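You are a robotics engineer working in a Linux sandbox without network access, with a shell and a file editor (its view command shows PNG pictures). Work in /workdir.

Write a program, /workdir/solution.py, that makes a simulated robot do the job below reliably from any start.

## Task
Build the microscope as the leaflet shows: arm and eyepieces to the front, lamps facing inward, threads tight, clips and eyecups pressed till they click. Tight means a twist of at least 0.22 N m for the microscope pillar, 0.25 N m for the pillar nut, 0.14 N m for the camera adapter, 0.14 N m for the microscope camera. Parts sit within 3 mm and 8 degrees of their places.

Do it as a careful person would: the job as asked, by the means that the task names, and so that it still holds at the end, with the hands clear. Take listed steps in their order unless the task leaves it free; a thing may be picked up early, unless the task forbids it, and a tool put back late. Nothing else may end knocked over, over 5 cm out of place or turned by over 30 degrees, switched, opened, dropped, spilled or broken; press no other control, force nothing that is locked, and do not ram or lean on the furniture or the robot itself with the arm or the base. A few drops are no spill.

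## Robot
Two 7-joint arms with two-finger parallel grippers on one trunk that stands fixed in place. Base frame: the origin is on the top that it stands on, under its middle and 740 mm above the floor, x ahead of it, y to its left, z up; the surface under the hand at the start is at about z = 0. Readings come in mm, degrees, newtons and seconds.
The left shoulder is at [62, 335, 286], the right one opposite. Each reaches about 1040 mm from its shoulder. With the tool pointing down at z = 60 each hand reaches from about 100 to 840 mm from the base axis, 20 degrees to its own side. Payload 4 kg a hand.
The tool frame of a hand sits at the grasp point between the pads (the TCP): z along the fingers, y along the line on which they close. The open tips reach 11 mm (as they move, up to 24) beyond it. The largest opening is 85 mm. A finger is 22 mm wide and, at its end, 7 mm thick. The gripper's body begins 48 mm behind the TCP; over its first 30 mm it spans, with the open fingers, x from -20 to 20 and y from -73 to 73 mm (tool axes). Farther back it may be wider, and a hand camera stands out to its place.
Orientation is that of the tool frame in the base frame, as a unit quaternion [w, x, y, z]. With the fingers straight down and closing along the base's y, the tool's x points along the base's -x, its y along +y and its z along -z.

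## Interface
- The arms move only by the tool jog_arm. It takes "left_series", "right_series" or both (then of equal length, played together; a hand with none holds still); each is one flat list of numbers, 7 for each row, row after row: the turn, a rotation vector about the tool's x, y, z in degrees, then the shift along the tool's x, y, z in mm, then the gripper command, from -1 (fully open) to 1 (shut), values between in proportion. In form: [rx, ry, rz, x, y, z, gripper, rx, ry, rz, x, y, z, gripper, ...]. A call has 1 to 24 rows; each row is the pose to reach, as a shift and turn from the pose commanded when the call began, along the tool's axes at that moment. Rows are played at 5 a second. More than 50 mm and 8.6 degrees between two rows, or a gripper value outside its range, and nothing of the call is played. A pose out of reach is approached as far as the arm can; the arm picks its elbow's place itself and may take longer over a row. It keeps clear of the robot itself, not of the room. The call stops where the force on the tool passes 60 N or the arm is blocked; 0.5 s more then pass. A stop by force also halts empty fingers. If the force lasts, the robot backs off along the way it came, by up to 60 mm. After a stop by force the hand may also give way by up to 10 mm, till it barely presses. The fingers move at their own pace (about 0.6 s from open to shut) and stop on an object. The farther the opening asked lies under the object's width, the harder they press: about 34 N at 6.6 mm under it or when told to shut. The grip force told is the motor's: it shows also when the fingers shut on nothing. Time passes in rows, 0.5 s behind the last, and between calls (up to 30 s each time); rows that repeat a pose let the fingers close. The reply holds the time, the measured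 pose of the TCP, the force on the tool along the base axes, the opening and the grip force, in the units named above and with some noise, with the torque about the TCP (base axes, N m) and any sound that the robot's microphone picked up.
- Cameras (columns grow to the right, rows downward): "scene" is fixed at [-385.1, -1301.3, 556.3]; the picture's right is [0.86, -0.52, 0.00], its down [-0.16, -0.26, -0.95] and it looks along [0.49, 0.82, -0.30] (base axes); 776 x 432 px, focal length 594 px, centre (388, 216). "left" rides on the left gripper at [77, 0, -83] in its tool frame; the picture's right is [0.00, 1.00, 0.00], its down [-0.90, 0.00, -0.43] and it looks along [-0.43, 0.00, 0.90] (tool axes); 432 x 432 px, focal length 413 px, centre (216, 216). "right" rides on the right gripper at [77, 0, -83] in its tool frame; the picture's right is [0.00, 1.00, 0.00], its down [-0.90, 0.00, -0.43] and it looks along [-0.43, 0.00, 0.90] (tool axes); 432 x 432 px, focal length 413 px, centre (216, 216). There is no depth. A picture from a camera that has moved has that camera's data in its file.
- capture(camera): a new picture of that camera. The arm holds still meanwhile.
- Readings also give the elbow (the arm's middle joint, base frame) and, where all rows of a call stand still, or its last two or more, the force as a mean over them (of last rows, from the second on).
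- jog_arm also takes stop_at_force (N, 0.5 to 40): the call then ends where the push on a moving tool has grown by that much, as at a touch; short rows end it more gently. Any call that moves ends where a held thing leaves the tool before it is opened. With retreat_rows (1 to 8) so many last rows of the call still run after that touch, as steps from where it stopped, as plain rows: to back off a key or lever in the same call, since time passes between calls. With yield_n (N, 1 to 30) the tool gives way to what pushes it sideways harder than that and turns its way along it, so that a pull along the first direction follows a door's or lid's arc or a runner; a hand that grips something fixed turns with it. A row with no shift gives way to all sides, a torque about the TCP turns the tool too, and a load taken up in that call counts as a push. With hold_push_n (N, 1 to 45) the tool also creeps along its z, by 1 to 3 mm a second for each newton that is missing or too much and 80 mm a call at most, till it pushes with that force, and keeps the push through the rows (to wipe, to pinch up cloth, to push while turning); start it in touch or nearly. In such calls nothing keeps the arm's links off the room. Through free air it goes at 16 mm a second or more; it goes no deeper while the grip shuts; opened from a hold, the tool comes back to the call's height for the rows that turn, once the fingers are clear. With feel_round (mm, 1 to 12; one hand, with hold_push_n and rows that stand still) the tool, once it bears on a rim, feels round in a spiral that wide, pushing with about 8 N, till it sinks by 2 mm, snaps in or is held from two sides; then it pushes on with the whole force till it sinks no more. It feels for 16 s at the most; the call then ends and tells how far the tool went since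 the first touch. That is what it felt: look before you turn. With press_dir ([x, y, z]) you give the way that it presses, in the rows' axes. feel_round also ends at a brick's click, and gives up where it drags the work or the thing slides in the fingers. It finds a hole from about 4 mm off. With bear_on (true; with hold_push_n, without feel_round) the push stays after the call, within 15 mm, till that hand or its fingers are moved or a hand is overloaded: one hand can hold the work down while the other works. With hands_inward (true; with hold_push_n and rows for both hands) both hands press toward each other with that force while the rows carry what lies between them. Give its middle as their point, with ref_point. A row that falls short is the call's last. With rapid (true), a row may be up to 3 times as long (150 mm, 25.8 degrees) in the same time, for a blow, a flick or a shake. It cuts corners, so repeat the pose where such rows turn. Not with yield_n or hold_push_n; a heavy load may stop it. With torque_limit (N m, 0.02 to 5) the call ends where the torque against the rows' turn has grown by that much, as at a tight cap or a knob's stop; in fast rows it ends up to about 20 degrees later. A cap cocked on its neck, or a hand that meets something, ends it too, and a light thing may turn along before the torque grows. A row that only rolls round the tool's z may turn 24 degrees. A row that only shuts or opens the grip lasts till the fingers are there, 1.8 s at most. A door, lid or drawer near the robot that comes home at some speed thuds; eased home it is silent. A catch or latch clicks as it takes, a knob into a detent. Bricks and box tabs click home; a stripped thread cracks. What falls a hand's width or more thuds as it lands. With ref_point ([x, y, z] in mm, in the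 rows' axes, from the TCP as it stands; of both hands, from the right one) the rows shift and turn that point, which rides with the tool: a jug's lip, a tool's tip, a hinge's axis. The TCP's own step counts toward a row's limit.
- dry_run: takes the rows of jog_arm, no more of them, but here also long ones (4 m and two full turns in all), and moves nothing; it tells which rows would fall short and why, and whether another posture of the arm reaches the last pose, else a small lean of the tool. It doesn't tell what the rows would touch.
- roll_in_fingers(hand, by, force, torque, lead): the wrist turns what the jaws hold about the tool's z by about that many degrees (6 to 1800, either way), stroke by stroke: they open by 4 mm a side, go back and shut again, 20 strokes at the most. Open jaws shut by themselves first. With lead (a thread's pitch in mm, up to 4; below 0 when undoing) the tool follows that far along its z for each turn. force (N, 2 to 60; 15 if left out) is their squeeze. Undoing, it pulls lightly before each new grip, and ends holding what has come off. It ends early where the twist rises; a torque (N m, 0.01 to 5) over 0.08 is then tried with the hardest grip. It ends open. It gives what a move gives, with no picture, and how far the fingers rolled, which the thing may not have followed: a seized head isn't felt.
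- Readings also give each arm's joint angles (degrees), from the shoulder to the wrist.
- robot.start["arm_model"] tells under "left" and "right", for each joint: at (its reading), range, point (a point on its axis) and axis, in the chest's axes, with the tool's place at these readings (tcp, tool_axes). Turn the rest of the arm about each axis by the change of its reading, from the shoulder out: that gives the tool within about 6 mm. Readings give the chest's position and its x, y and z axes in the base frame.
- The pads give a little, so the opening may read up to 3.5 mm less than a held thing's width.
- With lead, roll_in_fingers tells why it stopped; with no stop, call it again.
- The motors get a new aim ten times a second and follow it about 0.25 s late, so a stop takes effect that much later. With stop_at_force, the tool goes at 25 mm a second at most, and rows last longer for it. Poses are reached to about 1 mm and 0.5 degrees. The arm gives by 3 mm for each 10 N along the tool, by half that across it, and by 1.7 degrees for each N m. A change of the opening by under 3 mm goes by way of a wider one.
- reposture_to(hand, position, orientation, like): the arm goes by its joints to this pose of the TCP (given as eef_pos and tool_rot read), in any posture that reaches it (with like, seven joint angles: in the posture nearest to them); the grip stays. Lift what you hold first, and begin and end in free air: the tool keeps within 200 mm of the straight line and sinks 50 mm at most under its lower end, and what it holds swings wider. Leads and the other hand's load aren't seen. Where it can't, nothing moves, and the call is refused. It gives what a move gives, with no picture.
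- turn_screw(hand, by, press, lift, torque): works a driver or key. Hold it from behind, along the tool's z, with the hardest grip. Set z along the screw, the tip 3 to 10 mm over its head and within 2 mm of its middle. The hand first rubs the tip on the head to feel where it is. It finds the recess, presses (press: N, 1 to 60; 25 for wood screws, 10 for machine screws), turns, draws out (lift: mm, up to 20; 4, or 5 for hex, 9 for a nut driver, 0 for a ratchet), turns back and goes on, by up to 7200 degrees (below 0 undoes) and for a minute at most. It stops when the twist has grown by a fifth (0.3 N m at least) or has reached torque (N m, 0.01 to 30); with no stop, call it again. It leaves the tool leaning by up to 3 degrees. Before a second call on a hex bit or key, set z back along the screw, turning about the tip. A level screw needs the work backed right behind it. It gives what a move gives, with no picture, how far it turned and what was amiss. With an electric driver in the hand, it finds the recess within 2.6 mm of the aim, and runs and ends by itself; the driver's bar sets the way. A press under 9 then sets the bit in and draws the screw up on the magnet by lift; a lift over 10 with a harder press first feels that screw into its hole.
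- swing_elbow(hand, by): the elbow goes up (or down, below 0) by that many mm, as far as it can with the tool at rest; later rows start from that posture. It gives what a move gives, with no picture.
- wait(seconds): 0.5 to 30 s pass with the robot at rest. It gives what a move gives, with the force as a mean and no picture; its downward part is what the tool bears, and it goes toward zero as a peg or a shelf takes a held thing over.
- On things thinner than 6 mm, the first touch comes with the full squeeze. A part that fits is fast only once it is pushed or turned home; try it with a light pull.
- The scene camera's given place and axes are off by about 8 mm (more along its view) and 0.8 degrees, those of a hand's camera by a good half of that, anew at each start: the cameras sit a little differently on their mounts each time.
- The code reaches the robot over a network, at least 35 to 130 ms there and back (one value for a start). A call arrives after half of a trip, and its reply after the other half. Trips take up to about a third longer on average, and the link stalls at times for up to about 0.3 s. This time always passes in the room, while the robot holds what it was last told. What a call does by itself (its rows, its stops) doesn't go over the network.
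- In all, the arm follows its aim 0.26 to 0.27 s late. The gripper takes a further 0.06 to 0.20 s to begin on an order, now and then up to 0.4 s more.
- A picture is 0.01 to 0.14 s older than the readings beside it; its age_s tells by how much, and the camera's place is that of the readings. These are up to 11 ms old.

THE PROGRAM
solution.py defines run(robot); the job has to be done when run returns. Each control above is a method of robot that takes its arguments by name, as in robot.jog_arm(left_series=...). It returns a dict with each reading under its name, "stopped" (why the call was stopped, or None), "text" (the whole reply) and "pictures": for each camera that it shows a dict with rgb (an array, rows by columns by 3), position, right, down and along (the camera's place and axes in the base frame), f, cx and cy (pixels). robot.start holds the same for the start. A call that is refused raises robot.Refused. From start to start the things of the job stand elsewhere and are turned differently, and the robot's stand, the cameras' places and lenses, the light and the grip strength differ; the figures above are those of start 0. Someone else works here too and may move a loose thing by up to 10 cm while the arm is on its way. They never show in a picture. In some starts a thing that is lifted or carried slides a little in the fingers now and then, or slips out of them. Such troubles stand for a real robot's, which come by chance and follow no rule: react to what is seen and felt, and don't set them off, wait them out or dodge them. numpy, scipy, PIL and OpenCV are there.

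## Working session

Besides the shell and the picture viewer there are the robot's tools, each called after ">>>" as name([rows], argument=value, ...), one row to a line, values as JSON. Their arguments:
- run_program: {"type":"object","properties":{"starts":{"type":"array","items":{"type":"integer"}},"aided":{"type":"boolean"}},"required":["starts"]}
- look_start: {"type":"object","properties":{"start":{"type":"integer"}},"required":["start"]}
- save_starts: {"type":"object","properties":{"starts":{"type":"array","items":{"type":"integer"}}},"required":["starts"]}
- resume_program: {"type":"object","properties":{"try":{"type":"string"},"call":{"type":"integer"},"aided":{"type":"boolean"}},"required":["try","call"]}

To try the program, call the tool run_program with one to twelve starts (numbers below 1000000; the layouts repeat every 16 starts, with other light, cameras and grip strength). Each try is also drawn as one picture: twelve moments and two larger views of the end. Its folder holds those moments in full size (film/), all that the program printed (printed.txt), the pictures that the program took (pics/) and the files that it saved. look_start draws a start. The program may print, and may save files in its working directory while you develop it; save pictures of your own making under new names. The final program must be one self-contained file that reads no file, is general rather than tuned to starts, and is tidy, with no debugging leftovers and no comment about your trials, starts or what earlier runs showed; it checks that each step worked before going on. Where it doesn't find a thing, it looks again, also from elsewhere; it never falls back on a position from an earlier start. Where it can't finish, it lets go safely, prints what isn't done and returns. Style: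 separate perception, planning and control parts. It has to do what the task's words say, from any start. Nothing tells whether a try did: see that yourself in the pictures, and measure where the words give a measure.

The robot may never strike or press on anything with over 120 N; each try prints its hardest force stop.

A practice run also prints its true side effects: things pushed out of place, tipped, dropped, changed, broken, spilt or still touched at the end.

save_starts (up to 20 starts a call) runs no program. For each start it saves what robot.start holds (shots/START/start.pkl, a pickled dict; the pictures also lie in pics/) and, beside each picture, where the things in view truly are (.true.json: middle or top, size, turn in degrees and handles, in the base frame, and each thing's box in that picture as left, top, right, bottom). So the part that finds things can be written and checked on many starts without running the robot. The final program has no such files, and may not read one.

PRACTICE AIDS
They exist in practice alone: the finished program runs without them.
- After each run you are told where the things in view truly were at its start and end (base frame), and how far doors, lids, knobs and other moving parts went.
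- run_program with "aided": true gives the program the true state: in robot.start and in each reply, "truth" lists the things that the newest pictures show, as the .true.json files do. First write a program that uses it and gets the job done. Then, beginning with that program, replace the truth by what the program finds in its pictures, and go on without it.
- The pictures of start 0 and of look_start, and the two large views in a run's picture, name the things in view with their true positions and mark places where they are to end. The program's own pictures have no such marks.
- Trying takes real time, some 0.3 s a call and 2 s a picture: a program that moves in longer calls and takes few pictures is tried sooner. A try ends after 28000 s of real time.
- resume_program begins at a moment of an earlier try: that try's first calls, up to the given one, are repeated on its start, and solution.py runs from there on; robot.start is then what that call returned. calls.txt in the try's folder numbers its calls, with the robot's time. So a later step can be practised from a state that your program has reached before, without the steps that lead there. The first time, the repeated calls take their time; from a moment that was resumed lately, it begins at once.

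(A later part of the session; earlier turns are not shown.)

```bash
cd /workdir && cat src/70_job.py; cat t5.py
```

```text
# ======================================================================
# The job
# ======================================================================

class Job:
    """Follows the leaflet."""

    ATTEMPTS = 12
    PILLAR_GIVE = 60.0      # degrees that the pillar turns on for each N m

    HEAD_START = 3.0        # degrees that the head is set short while it has threads to bear, which drag it along

    # For the parts that can be turned in their seats: how far they may stay askew, and the most twist to use.
    STRAIGHTENING = {'clip': (3.0, 0.15), 'arm': (1.2, 0.6), 'head': (1.5, 0.15)}

    def __init__(self, robot):
        self.crew = Crew(robot)
        self.desk, self.planner, self.fitter = self.crew.desk, self.crew.planner, Fitter(self.crew)
        self.twists = {}

    def tasks(self):
        """The name of each thing to do, and how to do it."""
        for step in STEPS:
            yield f'fit the {step.name}', partial(self.build, step)
            if step.kind == 'pillar':
                yield 'make sure that the pillar is tight', self.tighten_pillar
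            if step.kind == 'clip':
                yield f'straighten the {step.name}', partial(self.straighten, step.name, step.name)
            if step.click:
                yield f'make sure that the {step.name} holds', partial(self.secure, step)
            if step.kind == 'nut':
                yield 'turn the arm to the front', partial(self.straighten, 'focus arm', 'focus arm')
            if step.kind in ('head', 'adapter'):
                yield f'straighten the head by the {step.name}', partial(
                    self.straighten, 'viewing head', step.name, self.HEAD_START, tolerance=2.5)
            if step.kind == 'camera':
                yield 'turn the head to the front', partial(self.straighten, 'viewing head', 'camera')
        yield 'make sure that the arm points to the front', partial(self.straighten, 'focus arm', 'zoom body', tolerance=3.0)
        yield 'make sure that the head points to the front', partial(self.straighten, 'viewing head', 'camera')

    def run(self):
        tasks = list(self.tasks())
        try:
            if not resume(self, tasks):  #DEV
              self.crew.get_ready(); self.crew.take_stock()  #DEV
            #PROD self.crew.get_ready()
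            #PROD self.crew.take_stock()
            while tasks:
                checkpoint(self, tasks)  #DEV
                self.insist(*tasks[0])
                tasks.pop(0)
        except (Trouble, self.crew.refusal) as trouble:
            print(f'Giving up: {trouble}.')
        self.clear_away()
        undone = [name for name, _ in tasks] + [
            f'get the {step.name} tight' for step in STEPS
            if step.name in self.twists and self.twists[step.name] < step.thread.needed]
        log('twists', self.twists)  #DEV
        print(f'Not done: {", ".join(undone)}.' if undone else 'The microscope is built.')

    def insist(self, name, task):
        self.planner.shunned.clear()
        patience = self.ATTEMPTS
        while patience > 0:
            try:
                self.fitter.free_hand()
                if self.desk.base_in_doubt:
                    self.crew.find_base()
                return task()
            except (Trouble, self.crew.refusal) as trouble:
                print(f'Trying to {name}: {trouble}.')
                patience -= 3 if isinstance(trouble, NotFound) else 1
                fail_fast(self)  #DEV
        raise Trouble(f'could not {name}')

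    def clear_away(self):
        for action in (self.fitter.free_hand, *(partial(self.crew.park, hand) for hand in self.crew.hands.values())):
            try:
                action()
            except (Trouble, self.crew.refusal) as trouble:
                print(f'Clearing away: {trouble}.')

    def seat_of(self, step):
        """Where a part is to go.  The arm is set a little short, by as much as the nut will turn the pillar on."""
        lack = max(NUT_THREAD.stages[-1][0] - self.twists.get('pillar', 0), 0)
        short = {'arm': min(0.5 + self.PILLAR_GIVE * lack, 6.5), 'head': self.HEAD_START}.get(step.kind, 0)
        return self.desk.built[step.onto].pose @ turn('z', short) @ step.seat

    def build(self, step):
        fitter, desk = self.fitter, self.desk
        self.crew.sounds.clear()
        part = self.crew.find_in_guide(step, self.seat_of(step)) if desk.missing()[step.kind] else None
        if desk.missing()[step.kind] or desk.lost:
            self.crew.find_missing()
        goal = self.take_up(step, part) if part else self.bring(step)
        fitter.seat(goal, min(step.rest, fitter.hold.height_over(goal)) if part and step.thread else step.rest)
        if step.click:
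            fitter.click(goal)
        if step.thread:
            self.twists[step.name] = fitter.screw(goal, step.thread)
        part = fitter.hold.part
        part.pose = self.seat_of(step) if SYMMETRY[step.kind] != 360 else goal
        if step.kind == 'camera':
            part.pose = level_pose(fitter.hold.body.pose, part.pose[2, 3])
        desk.built[step.name] = part
        fitter.let_go()
        if not (step.thread or self.crew.heard_last('snap', 'click')):
            self.verify(step)

    def bring(self, step):
        """Brings a part into the mouth of its guide; returns the pose in which it is to end.
        A lamp that can't be brought there rightly turned is first set in crosswise, and taken anew."""
        fitter = self.fitter
        for yaws in ((0, 90, 180, 270) if step.kind == 'lamp' else (0,), (0,)):
            seat = self.seat_of(step)
            guides = [Station(seat @ turn('z', yaw), seat[:3, 2] * (step.depth + 15), fee=5.0 * bool(yaw),
                              threaded=bool(step.thread)) for yaw in yaws]
            transfer = fitter.fetch(step.kind, guides)
            goal = self.insert(step, inverse(seat) @ transfer.goal)
            if transfer.end.station is guides[0]:
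                break
            fitter.seat(goal, step.rest)
            fitter.hold.part.pose = goal
            fitter.let_go()
        return goal

    def insert(self, step, spin):
        """Brings the held part into the mouth of its guide, turned from its seat by a spin; returns its goal."""
        fitter = self.fitter
        for offsets in fitter.PROBES:
            views = [fitter.carry(self.seat_of(step) @ spin @ shift(z=step.depth + height)) for height in (65, 30)]
            self.crew.locate(step.onto, views)
            goal = self.seat_of(step) @ spin
            if fitter.enter(goal, step, offsets):
                return goal
            fitter.lift(goal, step.depth + 30)
        self.desk.base_in_doubt = True
        raise Trouble(f'the {step.kind} does not find its opening')

    def take_up(self, step, part):
        """Grips a part that is in its guide already; returns the pose in which it is to end."""
        seat = self.seat_of(step)
        try:
            self.take_hold(part, GRIPS[step.kind][:1], threaded=bool(step.thread))
            self.fitter.note_load()
        finally:
            if self.desk.held is None:
                self.desk.forget(part)
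        return seat @ level_pose(inverse(seat) @ part.pose)

    def take_hold(self, part, grips, threaded=False, sweep=0.0):
        """Grips a part that stays on the microscope, after a look at it, with room to turn it by a sweep."""
        station = Station(part.pose, part.pose[:3, 2], threaded=threaded, part=part, sweep=sweep)
        transfer = self.fitter.choose(partial(self.planner.hold, station, grips), part)
        if transfer is None:
            raise OutOfReach(f'no hand can take hold of the {part.kind}')
        view = self.fitter.approach(transfer)
        for name in [name for name, other in self.desk.built.items() if other is part]:
            self.crew.locate(name, [view], loose=True)
        self.fitter.grip(transfer)

    def verify(self, step):
        """Checks that a part has stayed in its seat, with a second look if the first leaves a doubt."""
        desk, part, view = self.desk, self.desk.built[step.name], self.fitter.last_view
        fit = fit_pose(part, [view], [1, 1, 2, 0.5, 0.5, 3 * bool(SYMMETRY[part.kind])], near(desk.things(), part), part.pose)
        log('after', to_twist(inverse(part.pose) @ fit.pose), fit.support, round(fit.length), keep=(Body(part.mesh, fit.pose), view))  #DEV
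        if fit.support > 0.35 and fit.length > 60 and (inverse(part.pose) @ fit.pose)[2, 3] < 3:
            return
        del desk.built[step.name]
        desk.forget(part)
        found = self.crew.find_in_guide(step, part.pose, 0.3)
        if found is None or (inverse(part.pose) @ found.pose)[2, 3] > 2.5:
            if found:
                desk.forget(found)
            raise Trouble(f'the {step.kind} has not stayed in its seat')
        desk.built[step.name] = found

    def secure(self, step):
        """Presses a part home again if it was heard to pop out of its catch."""
        part = self.desk.built[step.name]
        for _ in range(3):
            if not self.crew.heard_last('pop'):
                return
            self.take_hold(part, GRIPS[step.kind][:1])
            self.fitter.click(part.pose)
            self.fitter.let_go()
        raise Trouble(f'the {step.kind} does not stay in its catch')

    def tighten_pillar(self):
        """Where the fingers have slipped early on the pillar's shaft, its wide foot gives them more leverage."""
        pillar, twist, stages = self.desk.built['pillar'], self.twists['pillar'], PILLAR_THREAD.stages
        if twist < PILLAR_THREAD.enough:
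            with contextlib.suppress(OutOfReach):
                self.take_hold(pillar, (PILLAR_FOOT,), sweep=Fitter.LAST_STROKE)
                self.twists['pillar'] = max(twist, self.fitter.tighten(pillar.pose[:3, 3].copy(), stages))
                self.fitter.let_go()

    def skew_of(self, name):
        """How far a built part is turned from the base's front, counterclockwise, after a look at it."""
        part, base = self.desk.built[name], self.desk.built['base']
        if not self.crew.locate(name, [self.fitter.last_view], loose=True):
            self.crew.locate(name, self.crew.look_round(part.middle, 170 + 2 * part.mesh.radius, (-45, 45)), loose=True)
        log('skew', name, wrap(heading(part.pose[:3, 0]) - heading(base.pose[:3, 0])))  #DEV
        return wrap(heading(part.pose[:3, 0]) - heading(base.pose[:3, 0]))

    def straighten(self, name, handle, aim=0.0, tolerance=None):
        """Turns a built part about its axis till it points to the front, or to an aim beside that.
        The handle is the part itself or one that is fast on it."""
        part, handle = self.desk.built[name], self.desk.built[handle]
        usual_tolerance, torque = self.STRAIGHTENING[part.kind]
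        for _ in range(3):
            skew = self.skew_of(name) - aim
            if abs(skew) < (tolerance or usual_tolerance):
                return
            try:
                self.take_hold(handle, GRIPS[handle.kind][:2], sweep=skew)
            except OutOfReach:
                break
            turned = self.fitter.swivel(part.pose[:3, 3], skew, torque)
            self.desk.move_built(name, part.pose @ turn('z', -turned))
            self.fitter.let_go()
        if abs(self.skew_of(name)) > 6:
            raise Trouble(f'the {name} stays askew')


def run(robot):
    robot = Watched(robot)  #DEV
    Job(robot).run()
exec(open('/workdir/dev.py').read())
def log(*a,**k): pass
def log_plan(t): pass
class R:
    Refused=KeyError
def setup(n):
    r=R(); r.start=pickle.load(open(f'/workdir/runs/{RUNS[n]}/survey.pkl','rb'))['start']; job=Job(r); D=job.desk; C=job.crew; job.twists['pillar']=.3
    d=pickle.load(open(f'/workdir/tmp/desk_{n}.pkl','rb')); D.parts=[Part(MESHES[k],p,k,q) for k,p,q in d['parts']]; D.racks=[Body(LAMP_RACK if a else DISC_RACK,p) for a,p in d['racks']]
    for p in D.parts: p.pose=shift(z=max(-p.cloud[:,2].min(),0))@p.pose
    D.clutter,D.covered,D.least_clutter=d['clutter'],d['covered'],d['least']; D.built['base']=next(p for p in D.parts if p.kind=='base'); out=[]
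    for k,h in C.hands.items():
        h.readings[k+'_eef_pos']=C.parks[k][:3,3]; h.readings[k+'_tool_rot']=np.roll(Rotation.from_matrix(C.parks[k][:3,:3]).as_quat(),1); h.reaches=lambda p:True; h.robot.last_text=''
    F=job.fitter; C.inspect=lambda p:p
    def desc(t):
        g=t.start.grasp; k=t.start.station.part.kind
        return '%s%s:%d/%.1f'%(t.side[0].upper(),GRIPS[k].index(g.grip) if g.grip in GRIPS[k] else '',g.tilt,t.cost)
    def take(t):
        p=t.start.station.part; out.append(p.kind[:4]+('*' if p.lean>8 else '')+' '+desc(t)); F.hold=Hold(None,p,None,0,None)
    def put(pose): F.hold.part.pose=pose; out[-1]+='>(%d,%d)'%tuple(pose[:2,3])
    F.take,F.put_down=take,put
    rooms=C.rooms
    def rooms2(w=(),wary=True,slack=0):
        if not wary: out.append('!C')
        return rooms(w,wary,slack)
    C.rooms=rooms2
    return job,out,desc
if __name__=='__main__' and 't5' in sys.argv[0]:
  for n in map(int,sys.argv[1:]):
    job,out,desc=setup(n); D=job.desk; F=job.fitter; t=time.time()
    def hold(name,grip,sweep=0):
        p=D.built[name]; h=F.choose(partial(job.planner.hold,Station(p.pose,UP,part=p,sweep=sweep),grip),p); out.append('[%s %s]'%(name[-6:],desc(h) if h else 'NONE'))
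    for st in STEPS[:int(os.environ.get('UPTO',99))]:
        seat=job.seat_of(st); job.planner.shunned.clear()
        def ins(step,spin):
            if abs(heading(spin[:3,0]))>10 and step.kind=='lamp': out[-1]+='@'
            return job.seat_of(step)@spin
        job.insert=ins; F.seat=lambda *a:None; F.let_go=lambda:None
        try: job.bring(st); part=F.hold.part
        except Trouble as e:
            out.append(st.kind+' FAIL'); c=[p for p in D.loose() if p.kind==st.kind]
            if c: part=c[0]
            else: part=Part(MESHES[st.kind],seat,st.kind); D.parts.append(part)
        if job.planner.shunned: out[-1]+='(%d)'%len(job.planner.shunned)
        part.pose=seat; D.built[st.name]=part
        if st.name=='pillar': hold('pillar',(PILLAR_FOOT,),27)
        if st.kind=='nut': hold('focus arm',GRIPS['arm'][:2],4)
    if 'UPTO' not in os.environ: hold('camera',GRIPS['camera'][:2],5); hold('focus arm',GRIPS['arm'][:2],-2)
    print(n,'%.0fs'%(time.time()-t),', '.join(out),flush=True)
```

```bash
cd /workdir && cat src/64_fitter.py
```

```text
@dataclass
class Hold:
    """A part in a hand: the grasp, the part's pose in the tool frame, and how the hand's camera shows it."""
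    hand: Hand
    part: Part
    grasp: Grasp
    opening: float
    load: np.ndarray
    imprint: Imprint = None
    target: Station = None      # where the part is to go, as long as it isn't in its guide

    @property
    def body(self):
        return Body(self.part.mesh, self.hand.pose @ self.load)

    @property
    def empty(self):
        return self.hand.width < 2.5 and not self.grasp.grip.thin

    @property
    def present_grasp(self):
        grasp = copy.copy(self.grasp)
        grasp.pose = inverse(self.load)
        return grasp

    def tool_for(self, pose):
        return pose @ inverse(self.load)

    def height_over(self, goal):
        return (inverse(goal) @ self.body.pose)[2, 3]


class Carrier:
    """Takes parts, carries them and puts them down."""

    SLOW, BRISK = 1.2, 5.0      # mm for each row, where a touch is and isn't expected

    def __init__(self, crew):
        self.crew, self.desk, self.planner = crew, crew.desk, crew.planner
        self.hold = self.last_view = None
        self.tare = np.zeros(3)

    def failing_berth(self, transfer):
        """The berth of a transfer to which there is no route that the arm can follow, if there is one."""
        hand, start, end = self.crew.hands[transfer.side], transfer.start, transfer.end
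        self.crew.park(self.crew.other(hand))
        part, poses = start.station.part, []
        loaded = np.vstack([hand_boxes(start.grasp.grip.width), load_box(part.mesh, inverse(start.grasp.pose))])
        legs = [(start, partial(self.crew.passage, hand, start.tool @ shift(z=-STAND_OFF), hand_boxes(85))),
                (end, partial(self.crew.route, hand, shift(*start.station.way) @ start.tool,
                              shift(*end.station.way) @ end.tool, loaded, [part], True))]
        for berth, find_route in legs[:1 if start.station is end.station else 2]:
            route = find_route()
            poses += [*spaced(route, 11), berth.tool] if route else []
            if not route or not hand.reaches(poses):
                log('not reached', transfer.side, berth is start, berth.grasp.tilt, berth.grasp.azimuth, route and hand.robot.last_text)  #DEV
                return berth
        return None

    def workable(self, plan, rooms):
        """The best transfer of a plan that the arm can follow, or None."""
        for _ in range(10):
            transfer = plan(rooms)
            failing = transfer and self.failing_berth(transfer)
            if not failing:
                log_plan(transfer)  #DEV
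                return transfer
            self.planner.shunned.append((transfer.side, failing.tool, np.inf))
        return None

    def choose(self, plan, part):
        """A transfer by a plan for a part, or None.  Loose parts that are in the way are moved first."""
        for _ in range(3):
            transfer = self.workable(plan, self.crew.rooms([part]))
            if transfer or not self.make_room(plan, part):
                break
        for slack in (0.0, 1.0, 2.0):
            transfer = transfer or self.workable(plan, self.crew.rooms([part], wary=False, slack=slack))
        return transfer

    def make_room(self, plan, part):
        """Moves a loose part that hinders a plan to a free place; returns whether it could."""
        others = [other for other in self.desk.loose() if other is not part]
        ideal = plan(self.crew.rooms([part, *others]))
        if ideal is None:
            return False
        berths = ideal.start, ideal.end
        gaps = {other: min(berth.distance_from(other) for berth in berths) for other in others}
        for other in sorted((other for other in others if gaps[other] < 8), key=gaps.get):
            stops = self.crew.stops(other, other.middle, [apply(berth.tool, [0, 0, z]) for berth in berths for z in (0, -150)])
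            transfer = self.workable(partial(self.planner.transfer, other.kind, station_of(other), [], stops),
                                     self.crew.rooms([other]))
            if transfer:
                self.take(transfer)
                self.put_down(transfer.goal)
                return True
        return False

    def plan_for(self, part, guides):
        """The plan that brings a part to the first of some guides.  The others may serve as stops."""
        between_both = [330, np.clip((part.middle[1] + guides[0].pose[1, 3]) / 2, -250, 100)]
        stops = self.crew.stops(part, between_both) + guides[1:]
        return partial(self.planner.transfer, part.kind, station_of(part), stops, guides[:1])

    def easiest(self, kind, guides):
        """The loose part of a kind that is brought to its guide most easily."""
        def effort(part):
            transfer = self.plan_for(part, guides)(self.crew.rooms([part]))
            return transfer.cost if transfer else np.inf

        parts = [part for part in self.desk.loose() if part.kind == kind]
        if not parts:
            raise NotFound(f'the {kind} is not to be seen')
        return min(parts, key=effort) if len(parts) > 1 else parts[0]

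    def fetch(self, kind, guides):
        """Takes a loose part of a kind so that it can be brought to one of the guides; returns that transfer."""
        part = self.easiest(kind, guides)
        for _ in range(5):
            if part.lean > 8 or part.quality < Desk.LIKELY:
                part = self.crew.inspect(part)
            transfer = self.choose(self.plan_for(part, guides), part)
            if transfer is None:
                part.quality = 0
                raise Trouble(f'no hand can bring the {kind} to its place')
            self.take(transfer)
            if transfer.end.station in guides:
                self.hold.opening = transfer.end.opening
                return transfer
            self.put_down(transfer.goal)
        raise Trouble(f'the {kind} could not be handed on')

    def approach(self, transfer):
        """Brings the open hand before the part that it is to take; returns a view from there."""
        hand = self.crew.hands[transfer.side]
        hand.aim_fingers(85)
        self.crew.travel(hand, transfer.start.tool @ shift(z=-STAND_OFF))
        return hand.look()

    def take(self, transfer):
        """Looks at a part once more, grips it and lifts it."""
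        station, part = transfer.start.station, transfer.start.station.part
        view = self.approach(transfer)
        self.desk.review([view], part)
        log('seen', part.kind, to_twist(inverse(station.pose) @ part.pose), part.quality, keep=(part, view))  #DEV
        if self.desk.lost or gap(station.pose, part.pose)[0] > 5:
            raise Trouble('a part has been moved')
        self.grip(transfer)
        self.note_load()
        self.hold.target = Station(transfer.goal, transfer.end.station.way, transfer.end.station.floor)
        if self.hold.hand.slide(station.way, self.BRISK, stop_at_force=WEIGHTS[part.kind] + 7) and not self.hold.empty:
            self.desk.held = None
            raise Trouble(f'the {part.kind} did not come up freely')
        self.require_hold()

    def grip(self, transfer):
        """Comes in from the stand-off, ready to stop at a touch, and shuts the fingers on the part."""
        hand, grasp, part = self.crew.hands[transfer.side], transfer.start.grasp, transfer.start.station.part
        tool = part.pose @ grasp.pose
        before = tool @ shift(z=max(apply(inverse(grasp.pose), part.mesh.cloud)[:, 2].min(), -40) - 29)
        hand.aim_fingers(transfer.start.opening)
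        self.hold = Hold(hand, part, grasp, transfer.start.opening, inverse(grasp.pose))
        hand.glide(before, 20)
        hand.settle(before, 0.8)
        self.tare = hand.read('mean force')
        if not hand.glide(tool, self.BRISK, stop_at_force=6):
            hand.settle(tool)
        elif gap(hand.pose, tool)[0] > 3:
            raise Trouble(f'the fingers met something on the way to the {part.kind}')
        self.ease_off(1.5)
        hand.set_opening(0)
        log('grip', hand.width, hand.read('finger_force'), hand.read('mean force'), to_twist(inverse(tool) @ hand.pose))  #DEV
        if abs(hand.width - grasp.grip.width) > 4:
            raise Trouble(f'the fingers missed the {part.kind}')
        centred = to_twist(inverse(hand.pose) @ tool) * [1, 0, 1, 0, 1, 0]
        self.hold.load = from_twist(centred) @ inverse(grasp.pose)

    def note_load(self):
        """Notes that the gripped part goes with the hand from now on, and how it shows there."""
        hold = self.hold
        view = hold.hand.look()
        self.desk.held = hold.part
        hold.imprint = Imprint(hold.body, view, hold.hand.pose, hold.grasp.contact, near(self.desk.things(), hold.part, 50))
        log('in hand', to_twist(inverse(hold.load) @ hold.imprint.load), hold.imprint.support, keep=(Body(hold.part.mesh, hold.hand.pose @ hold.imprint.load), view))  #DEV

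    def require_hold(self):
        if self.hold.empty:
            raise Trouble(f'the {self.hold.part.kind} has slipped out of the fingers')

    def check_hold(self):
        """Looks whether the part has slid in the fingers, and notes its new place there; returns the view."""
        hold = self.hold
        view, tool, before = hold.hand.look(), hold.hand.pose, hold.imprint
        self.require_hold()
        others = near(self.desk.things(), hold.body, 50)
        share = before.share(view, tool, others)
        log('hold', share, hold.hand.width, keep=(hold.body, view))  #DEV
        if share < 0.3:
            hold.imprint = before.after_slide(view, tool, others)
            distance, angle = gap(*(imprint.load @ shift(*hold.grasp.contact) for imprint in (before, hold.imprint)))
            hold.load = hold.imprint.load @ inverse(before.load) @ hold.load
            log('slid', to_twist(inverse(before.load) @ hold.imprint.load), before.support, hold.imprint.support, keep=(hold.body, view))  #DEV
            print(f'The {hold.part.kind} has slid in the fingers by {distance:.0f} mm and {angle:.0f} degrees.')
            hindered = angle > 4 and hold.target and not self.berth_at([hold.target])
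            if hindered or hold.imprint.support < min(0.42, 0.85 * before.support):
                raise Trouble(f'the {hold.part.kind} sits badly in the fingers')
        view.own_parts.append(hold.body)
        return view

    def berth_at(self, stations):
        """The best berth at one of some stations for the held part as it sits in the fingers, or None."""
        hold = self.hold
        plan = partial(self.planner.delivery, hold.part.kind, hold.hand.side, hold.present_grasp, stations)
        return plan(self.crew.rooms()) or plan(self.crew.rooms(wary=False, slack=1.0))

    def carry(self, pose):
        """Brings the held part to a pose, and returns a view from there."""
        hold = self.hold
        inject_drop(self, pose)  #DEV
        self.crew.travel(hold.hand, hold.tool_for(pose), load_box(hold.part.mesh, hold.load))
        return self.check_hold()

    def hover(self, pose):
        """Brings the held part exactly to a pose nearby; returns whether it got there without a touch."""
        hand, tool = self.hold.hand, self.hold.tool_for(pose)
        free = not hand.glide(tool, self.BRISK, stop_at_force=5)
        if free:
            hand.settle(tool)
            self.tare = hand.read('mean force')
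        self.require_hold()
        return free

    def ease_off(self, push):
        """Draws back along the fingers as far as they press harder than a push."""
        hand = self.hold.hand
        excess = (hand.rest() - self.tare) @ -hand.pose[:3, 2] - push
        if excess > 0.7:
            hand.glide(hand.pose @ shift(z=-0.3 * excess))

    def let_go(self):
        """Eases off, opens the fingers, draws back and takes a view from there."""
        hand = self.hold.hand
        self.ease_off(WEIGHTS[self.hold.part.kind] + 1.5)
        hand.set_opening(max(self.hold.opening, hand.width))
        self.hold = self.desk.held = None
        hand.glide(hand.pose @ shift(z=-STAND_OFF), 20)
        hand.set_opening(85)
        self.last_view = hand.look()

    def put_down(self, pose):
        """Lays the held part on the desk."""
        hold = self.hold
        self.carry(shift(z=35) @ pose)
        if self.hover(shift(z=5) @ pose):
            hold.hand.slide(-12 * UP, self.SLOW, stop_at_force=2.5)
        hold.part.pose, hold.opening = pose, hold.grasp.opening()
        self.let_go()
        if hold.part.plumb:
            self.desk.review([self.last_view], hold.part)
        if hold.part not in self.desk.parts:
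            raise Trouble(f'the {hold.part.kind} has not stayed where it was put')

    def set_aside(self):
        """Lets the held part down on a free place till it touches, however it may sit in the fingers."""
        hold, hand = self.hold, self.hold.hand
        hand.slide(25 * unit(UP - hand.pose[:3, 2]), self.BRISK, stop_at_force=10)
        berth = self.berth_at(self.crew.stops(hold.part, hold.body.middle, held=True))
        if berth is None:
            hold.load = inverse(hold.grasp.pose)
            berth = self.berth_at([station_of(hold.part)])
        if berth is None:
            raise Trouble(f'there is no free place for the {hold.part.kind}')
        try:
            self.crew.travel(hand, shift(z=30) @ berth.tool, load_box(hold.part.mesh, hold.load) + [-10, 10])
        except Trouble:
            self.planner.shunned.append((hand.side, berth.tool, np.inf))
            raise
        self.tare = hand.rest()
        hand.slide(-38 * UP, 2 * self.SLOW, stop_at_force=3)
        hold.part.pose, hold.opening = hold.body.pose, berth.opening
        self.desk.forget(hold.part)
        self.let_go()

    def free_hand(self):
        """Ends a hold that a trouble has left.  A part that was carried has to be found anew."""
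        hold = self.hold
        if hold is None:
            return
        hold.hand.rest()
        if self.desk.held is None:
            self.planner.shunned.append((hold.hand.side, hold.part.pose @ hold.grasp.pose, 1.5))
            hold.part.quality = 0
            self.let_go()
        elif hold.empty or hold.target is None:
            hold.part.pose = hold.body.pose
            self.desk.forget(hold.part)
            self.let_go()
        else:
            self.set_aside()


class Fitter(Carrier):
    """Sets parts in their places: by feel, with a click, or on a thread."""

    LAST_STROKE = 27.0      # degrees that a stage of tightening may take

    # Where to feel for an opening, round by round, with a new look before each round.
    PROBES = [[(0, 0)], [(0, 0), *ring(1.1, 6)], [(0, 0), *ring(2.2, 12)], [(0, 0), *ring(3.3, 16)]]

    @staticmethod
    def gentleness(goal):
        """A push at a slant turns the head, so it has to be lighter."""
        return 1.0 if goal[2, 2] > 0.9 else 0.6

    def lower(self, goal, height, stride):
        """Lowers the held part along the goal's axis to a height over it; returns whether it met something."""
        hold, share = self.hold, self.gentleness(goal)
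        met = hold.hand.slide(goal[:3, 2] * (height - hold.height_over(goal)), stride * share, stop_at_force=3.5 * share)
        self.require_hold()
        log('  lower', height, bool(met), to_twist(inverse(goal) @ hold.body.pose))  #DEV
        return bool(met)

    def lift(self, goal, height):
        self.hold.hand.slide(goal[:3, 2] * (height - self.hold.height_over(goal)), self.BRISK, stop_at_force=15)
        self.require_hold()

    def give_way(self, goal):
        """Moves along with what pushes the held part sideways; returns whether there was such a push."""
        hand, axis = self.hold.hand, goal[:3, 2]
        force = hand.rest() - self.tare
        sideways = force - axis * (force @ axis)
        log('  force', force @ goal[:3, :3], 'at', to_twist(inverse(goal) @ self.hold.body.pose))  #DEV
        if np.linalg.norm(sideways) < 1.8 * self.gentleness(goal):
            return False
        hand.slide(hand.deflection(sideways) + 0.2 * unit(sideways))
        return True

    def enter(self, goal, step, offsets):
        """Feels for the opening at some offsets from the goal's axis; returns whether the held part is in it."""
        hold, highest = self.hold, step.mouth
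        if not self.hover(goal @ shift(z=step.depth + 3)) or (step.lead and self.lower(goal, step.mouth + 3, self.BRISK)):
            return False
        for offset in offsets:
            if not self.hover(goal @ shift(*offset, step.mouth + 3)):
                break
            for _ in range(3):
                met = self.lower(goal, max(step.mouth - 5, step.rest - 2.5), self.SLOW)
                highest = max(highest, hold.height_over(goal))
                inside = highest - min(2.5, 0.55 * (step.mouth - step.rest))
                if not met or hold.height_over(goal) < inside:
                    hold.target = None
                    return True
                hold.hand.press(-goal[:3, 2], 5 * self.gentleness(goal))
                if not self.give_way(goal) and hold.height_over(goal) > inside:
                    break
            self.lift(goal, step.mouth + 3)
        return False

    def seat(self, goal, rest):
        """Lowers the held part down its guide till it bears at a height over the goal."""
        hold, jams = self.hold, 0
        while jams < 9:
            self.give_way(goal)
            height = hold.height_over(goal)
            if height < rest - 6:
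                break
            near_seat = height < rest + 6
            if self.lower(goal, *((min(height, rest) - 3, self.SLOW) if near_seat else (max(height - 45, rest + 4), self.BRISK))):
                hold.hand.press(-goal[:3, 2], (4 + jams) * self.gentleness(goal))
                if not self.give_way(goal) and hold.height_over(goal) < rest + 2.5:
                    return
                jams += 1
                if jams % 3 == 2:
                    self.check_hold()
        raise Trouble(f'the {hold.part.kind} does not come to its seat')

    def click(self, goal):
        """Presses the held part ever harder till it clicks.  If nothing is heard, a light pull tells if it is fast."""
        hand = self.hold.hand
        for force in (4, 6, 8, 10, 12, 15, 18):
            if self.crew.heard_last('snap', 'click'):
                return
            hand.press(-goal[:3, 2], force)
            self.give_way(goal)
        if not self.crew.heard_last('snap', 'click'):
            self.ease_off(0)
            fast = hand.slide(2.5 * goal[:3, 2], 0.4, stop_at_force=2)
            hand.press(-goal[:3, 2], 8)
            if not fast:
                raise Trouble(f'the {self.hold.part.kind} does not click')
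            self.crew.sounds.clear()

    def swivel(self, centre, degrees, torque):
        """Turns the held part clockwise about an upright axis, with no more than a twist; returns how far it went."""
        hand, turned = self.hold.hand, 0.0
        self.give_way(np.eye(4))
        before = heading(hand.pose[:3, 1])
        for _ in range(3):
            stopped = hand.twist(centre, degrees - turned, 0.8, torque_limit=torque)
            self.give_way(np.eye(4))
            turned = wrap(before - heading(hand.pose[:3, 1]))
            log('  swivel', degrees, turned, hand.torque_about(centre), stopped)  #DEV
            if stopped or abs(degrees - turned) < 0.4:
                break
        return turned

    def follow_push(self, centre):
        """Shifts the noted centre of a thread toward where the part pushes the hand."""
        hand = self.hold.hand
        centre[:2] += 0.5 * hand.deflection(hand.read('ft_force'))[:2]

    def regrip(self, centre, back):
        """Opens the fingers, turns back about a thread, and grips the part anew where it stands at a centre."""
        hold, hand = self.hold, self.hold.hand
        hold.load, self.tare = inverse(hold.grasp.pose), np.zeros(3)
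        place = shift(*centre + hand.deflection(hand.read('ft_force')))
        pace = 7 if hold.grasp.tilt else 12
        yaws = heading(hold.body.pose[:3, 0]) + np.linspace(0, back, int(np.ceil(abs(back) / pace)) + 1)
        poses = [hand.pose, *(place @ turn('z', yaw) @ hold.grasp.pose for yaw in [*yaws, yaws[-1], yaws[-1], yaws[-1]])]
        hand.play(poses, [85 if SYMMETRY[hold.part.kind] else hold.opening] * (len(poses) - 1) + [0])
        self.require_hold()
        log('  regrip', hand.width, hand.read('finger_force'), hand.read('ft_force'), hand.pose[:3, 3] - centre)  #DEV
        self.follow_push(centre)

    def tighten(self, centre, stages):
        """Turns the held part on from stage to stage, each time with a new grip, till a twist isn't reached.
        Returns the last twist that was, or else the twist at which the fingers slipped."""
        hand, reached = self.hold.hand, 0.0
        for torque, push in stages:
            self.give_way(np.eye(4))
            before = heading(hand.pose[:3, 1])
            if push:
                hand.bear_down(push)
            stopped = hand.twist(centre, min(6 + 150 * (torque - max(reached, 0.1)), self.LAST_STROKE), 1.2,
                                 torque_limit=torque, **({'hold_push_n': push} if push else {}))
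            log('  tighten', torque, bool(stopped), wrap(before - heading(hand.pose[:3, 1])), hand.read('torque'), hand.read('ft_force'), hand.pose[:3, 3] - centre, stopped)  #DEV
            if not stopped:
                return reached or min(hand.torque_about(centre), torque)
            reached = torque
            if torque < stages[-1][0]:
                self.regrip(centre, 0 if SYMMETRY[self.hold.part.kind] else wrap(before - heading(hand.pose[:3, 1])))
        return reached

    def screw(self, goal, thread):
        """Runs the held part down its thread, slowly where that may end, and tightens it; returns the twist reached."""
        hand, centre = self.hold.hand, self.hold.body.pose[:3, 3]
        height = self.hold.height_over(goal)
        turns, height = (thread.turns, thread.start) if height > thread.start - 2.5 else (0, height)
        turned, twists, stalls = 0.0, [], 0
        while turned < 360 * (thread.turns + 2.5) and stalls < 5:
            before, room, free = hand.pose, max(90 - hand.roll, 8), 360 * turns - 70 - turned
            stroke, pace, push = (min(room, free), 10, thread.push) if free > 15 else (room, 3, thread.last_push)
            stopped = hand.twist(centre, stroke, pace, torque_limit=0.1, hold_push_n=push)
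            made = wrap(heading(before[:3, 0]) - heading(hand.pose[:3, 0]) - 90) + 90
            turned, hindered = turned + made, not stopped and made < stroke - 20
            stalls = stalls + 1 if made < 25 else 0
            log('  stroke', round(turned), bool(stopped), hindered, hand.roll, self.hold.height_over(goal), hand.read('ft_force'), hand.read('torque'), hand.pose[:2, 3] - centre[:2], hindered and hand.readings['text'])  #DEV
            self.follow_push(centre)
            centre[2] = goal[2, 3] + max(height - turned / 360 * thread.start / thread.turns, 0)
            if stopped or hindered or hand.roll > 60:
                self.regrip(centre, 90 * round((hand.roll + (0 if stopped else 90)) / 90))
            if hindered:
                hand.raise_elbow()
            if stopped:
                twists.append(self.tighten(centre, thread.stages))
                if twists[-1] >= thread.enough or sum(twist > 0.08 for twist in twists) > 2:
                    return max(twists)
                self.regrip(centre, 90 * round(hand.roll / 90))
                turned += 20
        raise Trouble(f'the {self.hold.part.kind} does not get tight')
```

```bash
cd /workdir && cat dev.py; cat tmp/mosaic.py; cat tmp/t7.py; cat t3.py; cat overlay.py
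```

```text
exec(open('/workdir/lib.py').read())
import json,os
RUNS=sorted([os.path.basename(p) for p in glob.glob('/workdir/runs/02[78]_start*')],key=lambda r:int(r.split('start')[1])%16)
def load_survey(run):
    d=pickle.load(open(f'/workdir/runs/{run}/survey.pkl','rb')); out=[]
    for q in d['views']:
        T=q['told']; v=View(dict(rgb=q['rgb'],position=T[:3,3],right=T[:3,0],down=T[:3,1],along=T[:3,2],f=q["f"],cx=216,cy=216),q["side"])
        v.own_parts=[Body(Mesh([block(*b,DARK) for b in finger_boxes(q['width'])]),q['hand'])]; v.side=q['side']; v.d=q; out.append(v)
    return out,d['start']
NAMES={'microscope base':'base','stage disc':'disc','stage clip':'clip','side lamp':'lamp','microscope pillar':'pillar','riser sleeve':'sleeve','focus arm':'arm','pillar collar':'collar','pillar nut':'nut','zoom body':'zoom','viewing head':'head','relay lens':'relay','camera adapter':'adapter','microscope camera':'camera','eyepiece':'eyepiece','eyecup':'eyecup'}
def truth(n):
    out=[]
    for f in glob.glob(f'/workdir/shots/{n%16}/pics/*.true.json'):
        T=json.load(open(f)); T=T['things'] if isinstance(T,dict) else T
        for t in T:
            e=(NAMES.get(t['name'],t['name']),tuple(t['centre']))
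            if e not in out: out.append(e)
    return out
def calibrated(n):
    r=RUNS[n]; V,s=load_survey(r); f=f'/workdir/tmp/cal_{r}.pkl'
    if not os.path.exists(f): calibrate(V,{'left':np.eye(4),'right':np.eye(4)}); pickle.dump([v.pose for v in V],open(f,'wb'))
    for v,p in zip(V,pickle.load(open(f,'rb'))): v.pose=p
    return V,s
def fixtures(s): return [Body(PEDESTAL,shift(*Linkage(s,k).shoulder[:2])) for k in('left','right')]+[Body(MAST,np.eye(4))]
def ortho(v,c,r=70,z=0,size=260):
    g=np.linspace(r,-r,size); X,Y=np.meshgrid(g,g,indexing='ij')
    px=v.project(np.stack([X+c[0],Y+c[1],0*X+z],-1))[0].astype(np.float32)
    return (255*(cv2.remap(v.rgb[...,::-1].copy(),px[...,0],px[...,1],cv2.INTER_CUBIC)/255)**.8).astype(np.uint8)
def unpack(q):
    T=q['told']; v=View(dict(rgb=cv2.imdecode(q['jpg'],1),position=T[:3,3],right=T[:3,0],down=T[:3,1],along=T[:3,2],f=q['f'],cx=216,cy=216),q['side']); v.pose=q['pose']
    v.own_parts=[Body(MESHES[k] if k else Mesh([block(*b,DARK) for b in finger_boxes(w)]),p) for k,p,w in q['own']]
    return v
def kept(run,name):
    d=pickle.load(open(glob.glob(f'/workdir/runs/{run}/keep/{name}*.pkl')[0],'rb'))
    return Body(MESHES[d['kind']],d['pose']),[unpack(q) for q in d['views']],{n:Part(MESHES[k],p,k) for n,k,p in d['built']}
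def scene(run,name):
    d=pickle.load(open(f'/workdir/runs/{run}/keep/{name}.pkl','rb'))
    return [unpack(q) for q in d['views']],[Part(MESHES[k],p,k,q) for k,p,q in d['parts']],[Body(LAMP_RACK if a else DISC_RACK,p) for a,p in d['racks']]
def log(*a,**k): print(*a)
exec(open('/workdir/dev.py').read())
def mosaic(V,k=1.0):
    xs=np.arange(800,-100,-1/k); ys=np.arange(600,-1100,-1/k); X,Y=np.meshgrid(xs,ys,indexing='ij'); P=np.stack([X,Y,0*X],-1)
    out=np.zeros((*X.shape,3),np.uint8); best=np.full(X.shape,1e9)
    for v in V:
        px,d=v.project(P); sc=np.linalg.norm(P[...,:2]-v.eye[:2],axis=-1)+1e9*~(v.inside(px)&(px[...,1]<300))
        im=cv2.remap(v.rgb[...,::-1].copy(),px[...,0].astype(np.float32),px[...,1].astype(np.float32),cv2.INTER_LINEAR)
        m=sc<best; out[m]=im[m]; best[m]=sc[m]
    return (255*(out/255)**.7).astype(np.uint8)
def pix(p,k=1.0): return int((600-p[1])*k),int((800-p[0])*k)
def show(run,k=.9,clutter=None,covered=None):
    name=sorted(glob.glob(f'/workdir/runs/{run}/keep/s*.pkl'))[0].split('/')[-1][:-4]
    V,parts,racks=scene(run,name); S=pickle.load(open(sorted(glob.glob(f'/workdir/runs/{run}/state/*.pkl'))[0],'rb'))
    im=mosaic(V,k); a=im.copy()
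    clutter=S['clutter'] if clutter is None else clutter; covered=S['covered'] if covered is None else covered
    for p in covered: cv2.circle(im,pix(p,k),1,(255,255,255),-1)
    for p in clutter[np.argsort(clutter[:,2])]:
        cv2.circle(im,pix(p,k),3,cv2.applyColorMap(np.uint8([[min(p[2]/290*255,255)]]),cv2.COLORMAP_JET)[0,0].tolist(),-1)
    for v in V: cv2.drawMarker(im,pix(v.eye,k),(255,0,255))
    for q in (a,im):
      for y in range(-1000,600,200): cv2.putText(q,str(y),pix((-80,y),k),0,.5,(0,255,255))
      for x in range(0,800,100): cv2.putText(q,str(x),pix((x,595),k),0,.5,(0,255,255))
    return a,im
if __name__=='__main__':
    cv2.imwrite('/workdir/tmp/a.png',np.vstack(show(sys.argv[1])))
sys_argv=__import__('sys').argv
exec(open('/workdir/t5.py').read().split("if __name__")[0])
def from_state(run,name):
    job,out,desc=setup(int(run.split('start')[1])%16); S=pickle.load(open(f'/workdir/runs/{run}/state/{name}.pkl','rb')); d=job.desk
    d.parts=[Part(MESHES[k],p,k,q) for k,p,q in S['parts']]; d.built={k:d.parts[i] for k,i in S['built'].items()}
    d.racks=[Body(LAMP_RACK if a else DISC_RACK,p) for a,p in S['racks']]; d.clutter,d.covered=S['clutter'],S['covered']; job.planner.strength=S['strength']
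    F=job.fitter; job.insert=lambda step,spin:job.seat_of(step)@spin; F.seat=lambda *a:None; F.let_go=lambda:None
    return job,out
exec(open('/workdir/dev.py').read())
LATEST={int(r.split('start')[1])%16:os.path.basename(r) for r in sorted(glob.glob('/workdir/runs/03[67]_*'))}
def first_scene(run): return scene(run,sorted(glob.glob(f'/workdir/runs/{run}/keep/s*.pkl'))[0].split('/')[-1][:-4])
if 't3' in sys.argv[0]:
  for n in map(int,sys.argv[1:]):
    V=first_scene(LATEST[n])[0]; T=truth(n); t=time.time()
    D=Desk([np.array([62,335,286]),np.array([62,-335,286])]); D.take_stock(V); F=D.parts
    def tag(q):
        nr=min(T,key=lambda e:np.linalg.norm(q.middle[:2]-e[1][:2])); d=np.linalg.norm(q.middle[:2]-nr[1][:2])
        return '%s %.2f'%(q.kind,q.quality)+(' L%d z%.1f'%(q.lean,q.pose[2,3]) if q.lean>5 else '')+((('' if d<3 else ' d%d'%d) if nr[0]==q.kind else ' ON-'+nr[0]) if d<30 else ' (%d,%d)'%tuple(q.middle[:2]))
    print(n,'%.0fs'%(time.time()-t),list(D.missing()),len(D.racks),len(D.clutter),' | '.join(tag(q) for q in F if q.quality<.48 or 'ON-' in tag(q) or ' d' in tag(q) or ' L' in tag(q)),flush=True)
    pickle.dump(dict(parts=[(q.kind,q.pose,q.quality) for q in F],racks=[(r.mesh is LAMP_RACK,r.pose) for r in D.racks],clutter=D.clutter,least=D.least_clutter,covered=D.covered),open(f'/workdir/tmp/desk_{n}.pkl','wb'))
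import pickle as _pk, os as _os, time as _time
np.set_printoptions(precision=2,suppress=True,linewidth=200)
class Watched:
    me=None
    def __init__(s,r): s.r=r; s.n=0; s.start=r.start; s.Refused=r.Refused; s.t=r.start.get('time',0); s.last_text=''; Watched.me=s; s.kept=0; s.t0=_time.time()
    def __getattr__(s,k):
        f=getattr(s.r,k)
        def g(**a):
            s.n+=1; r=f(**a); s.t=r.get('time',s.t); s.last_text=r['text'][-260:]
            if r.get('stopped') and not any(o in a for o in('stop_at_force','torque_limit')): _out('  STOPPED',k,r['stopped'])
            snd=r.get('sound') or r.get('heard')
            if snd: _out('  SOUND',snd)
            return r
        return g
def _fmt(a): return '%.2f'%a if isinstance(a,(float,np.floating)) else str(a)
def _out(*a):
    w=Watched.me
    with open('log.txt','a') as f: f.write('%4d %6.0f '%(w.n,w.t)+' '.join(map(_fmt,a))+'\n')
def _draw(body,v,size=300):
    o=Outline(body,v)
    if not len(o.index): return np.zeros((size,size,3),np.uint8)
    c=(o.pixels.min(0)+o.pixels.max(0))/2; r=np.ptp(o.pixels,axis=0).max()/2+14; k=size/2/r
    im=cv2.warpAffine(v.rgb[...,::-1].copy(),np.array([[k,0,size/2-k*c[0]],[0,k,size/2-k*c[1]]]),(size,size),flags=cv2.INTER_CUBIC)
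    im=(255*(im/255)**.75).astype(np.uint8)
    for p,ff in zip((o.pixels-c)*k+size/2,o.nearest(np.zeros(len(o.index)),1.0)[1]): cv2.circle(im,(int(p[0]*16),int(p[1]*16)),11,(0,255,0) if ff>.3 else (0,0,255),-1,cv2.LINE_AA,4)
    return im
def _kind(mesh): return next((k for k,m in [*MESHES.items(),*LANDMARKS.items()] if m is mesh),None)
def _pack(v):
    own=[(_kind(b.mesh),b.pose,None if _kind(b.mesh) else 2*float(np.abs(b.mesh.quads[:12,:,1]).min())) for b in v.own_parts]
    return dict(jpg=cv2.imencode('.png',v.rgb)[1],told=v.told,pose=v.pose,f=v.focal,side=v.camera,own=own)
def log(*a,keep=None):
    w=Watched.me
    if keep:
        name='k%04d_%d'%(w.n,w.kept); w.kept+=1; a=(*a,name); _os.makedirs('keep',exist_ok=True)
        cv2.imwrite(f'keep/{name}.jpg',np.hstack([_draw(keep[0],v) for v in keep[1:]]))
        _pk.dump(dict(kind=_kind(keep[0].mesh),pose=keep[0].pose,views=[_pack(v) for v in keep[1:]],built=[(n,p.kind,p.pose) for n,p in w.job.desk.built.items()]),open(f'keep/{name}.pkl','wb'))
    _out(*a)
def log_parts(desk,views,kind=None):
    w=Watched.me; _os.makedirs('keep',exist_ok=True)
    _pk.dump(dict(views=[_pack(v) for v in views],parts=[(p.kind,p.pose,p.quality) for p in desk.parts],racks=[(r.mesh is LAMP_RACK,r.pose) for r in desk.racks]),open('keep/s%04d.pkl'%w.n,'wb'))
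    _out('parts; missing',list(desk.missing()),'racks',len(desk.racks),'cpu %.0f'%_time.process_time(),' | '.join('%s %d,%d,%.0f L%d q%.2f'%(p.kind,*p.pose[:3,3],p.lean,p.quality) for p in desk.loose() if kind in(None,p.kind)))
def checkpoint(job,tasks):
    w=Watched.me; d=job.desk; _out('=====',tasks[0][0],'real %.0f cpu %.0f'%(_time.time()-w.t0,_time.process_time())); _os.makedirs('state',exist_ok=True)
    _pk.dump(dict(n=w.n,left=[t[0] for t in tasks],parts=[(p.kind,p.pose,p.quality) for p in d.parts],built={k:d.parts.index(p) for k,p in d.built.items()},racks=[(r.mesh is LAMP_RACK,r.pose) for r in d.racks],
      clutter=d.clutter,least=d.least_clutter,covered=d.covered,twists=job.twists,strength=job.planner.strength,hands={k:(h.command,h.mount_error,h.mount) for k,h in job.crew.hands.items()},
      rd={k:v for k,v in job.crew.hands['left'].readings.items() if k not in('pictures','truth')}),open('state/%04d.pkl'%w.n,'wb'))
    if STOP_AT and STOP_AT in tasks[0][0]: raise Trouble('dev stop')
_State=_pk.load(open(RESUME,'rb')) if RESUME else None
if _State:
    _Hand_init=Hand.__init__
    def _init(s,robot,readings,sounds,side):
        for k,v in _State['rd'].items(): readings.setdefault(k,v)
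        robot.start=dict(robot.start,arm_model=_State['rd']['arm_model'],**{'chest position':_State['rd']['chest position']})
        s.robot,s.readings,s.side,s.sounds=robot,readings,side,sounds; s.linkage=Linkage(robot.start,side); s.command,s.mount_error,s.mount=_State['hands'][side]
    Hand.__init__=_init
def resume(job,tasks):
    w=Watched.me; w.job=job; S=_State
    if not S: return False
    d=job.desk; w.n=S['n']; d.parts=[Part(MESHES[k],p,k,q) for k,p,q in S['parts']]; d.built={k:d.parts[i] for k,i in S['built'].items()}
    d.racks=[Body(LAMP_RACK if a else DISC_RACK,p) for a,p in S['racks']]; d.clutter,d.covered,d.least_clutter=S['clutter'],S['covered'],S['least']; job.twists=S['twists']; job.planner.strength=S['strength']
    while tasks[0][0]!=S['left'][0]: tasks.pop(0)
    return True
def fail_fast(job):
    w=Watched.me; w.fails=w.__dict__.get('fails',0)+1
    if w.fails>MAX_FAILS: job.clear_away=lambda:None; raise Trouble('dev: too many troubles')
_print=print
def print(*a):
    _print(*a); _out('PRINT',*a)
def log_plan(t):
    if t is None: return _out('plan NONE')
    g=t.start.grasp; k=t.start.station.part.kind
    _out('plan',k,t.side,'grip',GRIPS[k].index(g.grip) if g.grip in GRIPS[k] else '-','tilt',g.tilt,'az',g.azimuth,'len',float(g.length),'cost',float(t.cost),*(('via',t.end.station.pose[:2,3].round(),'up',t.end.station.pose[2,2]) if t.end.station.fee else ()))
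def inject_drop(fitter,pose):
    w=Watched.me; h=fitter.hold; done=w.__dict__.setdefault('dropped',set()); rng=np.random.default_rng(w.n+int(abs(h.hand.pose[0,3])*10))
    if not DROPS or h.part.kind not in DROPS.split(',') or h.part.kind in done: return
    done.add(h.part.kind); r=fitter.crew.route(h.hand,h.hand.pose,h.tool_for(pose),np.vstack([hand_boxes(h.hand.width),load_box(h.part.mesh,h.load)]),loaded=True)
    rows=paced(r,46,8.); n=max(1,int(len(rows)*rng.uniform(.1,.8))); rows=rows[:min(n+3,22)]; org=h.hand.pose; v=h.hand.series(inverse(org)@rows); k=next(iter(v))
    for i in range(max(len(rows)-3,0),len(rows)): v[k][7*i+6]=float(max(1-(h.hand.width+14)/42.5,-1))
    h.hand.call('jog_arm',**v); h.hand.rest(); h.hand.set_opening(0); _out('INJECTED DROP',h.part.kind,h.body.middle.round())
    raise Trouble('dev drop')
import fcntl as _fc
def _locked(f):
    def g(*a,**k):
        while True:
            for i in range(3):
                h=open('/tmp/stock%d.lock'%i,'w')
                try: _fc.flock(h,_fc.LOCK_EX|_fc.LOCK_NB)
                except OSError: h.close(); continue
                try: return f(*a,**k)
                finally: h.close()
            import select; select.select([],[],[],2)
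    return g
Desk.take_stock=_locked(Desk.take_stock)
cv2.setNumThreads(1)
```

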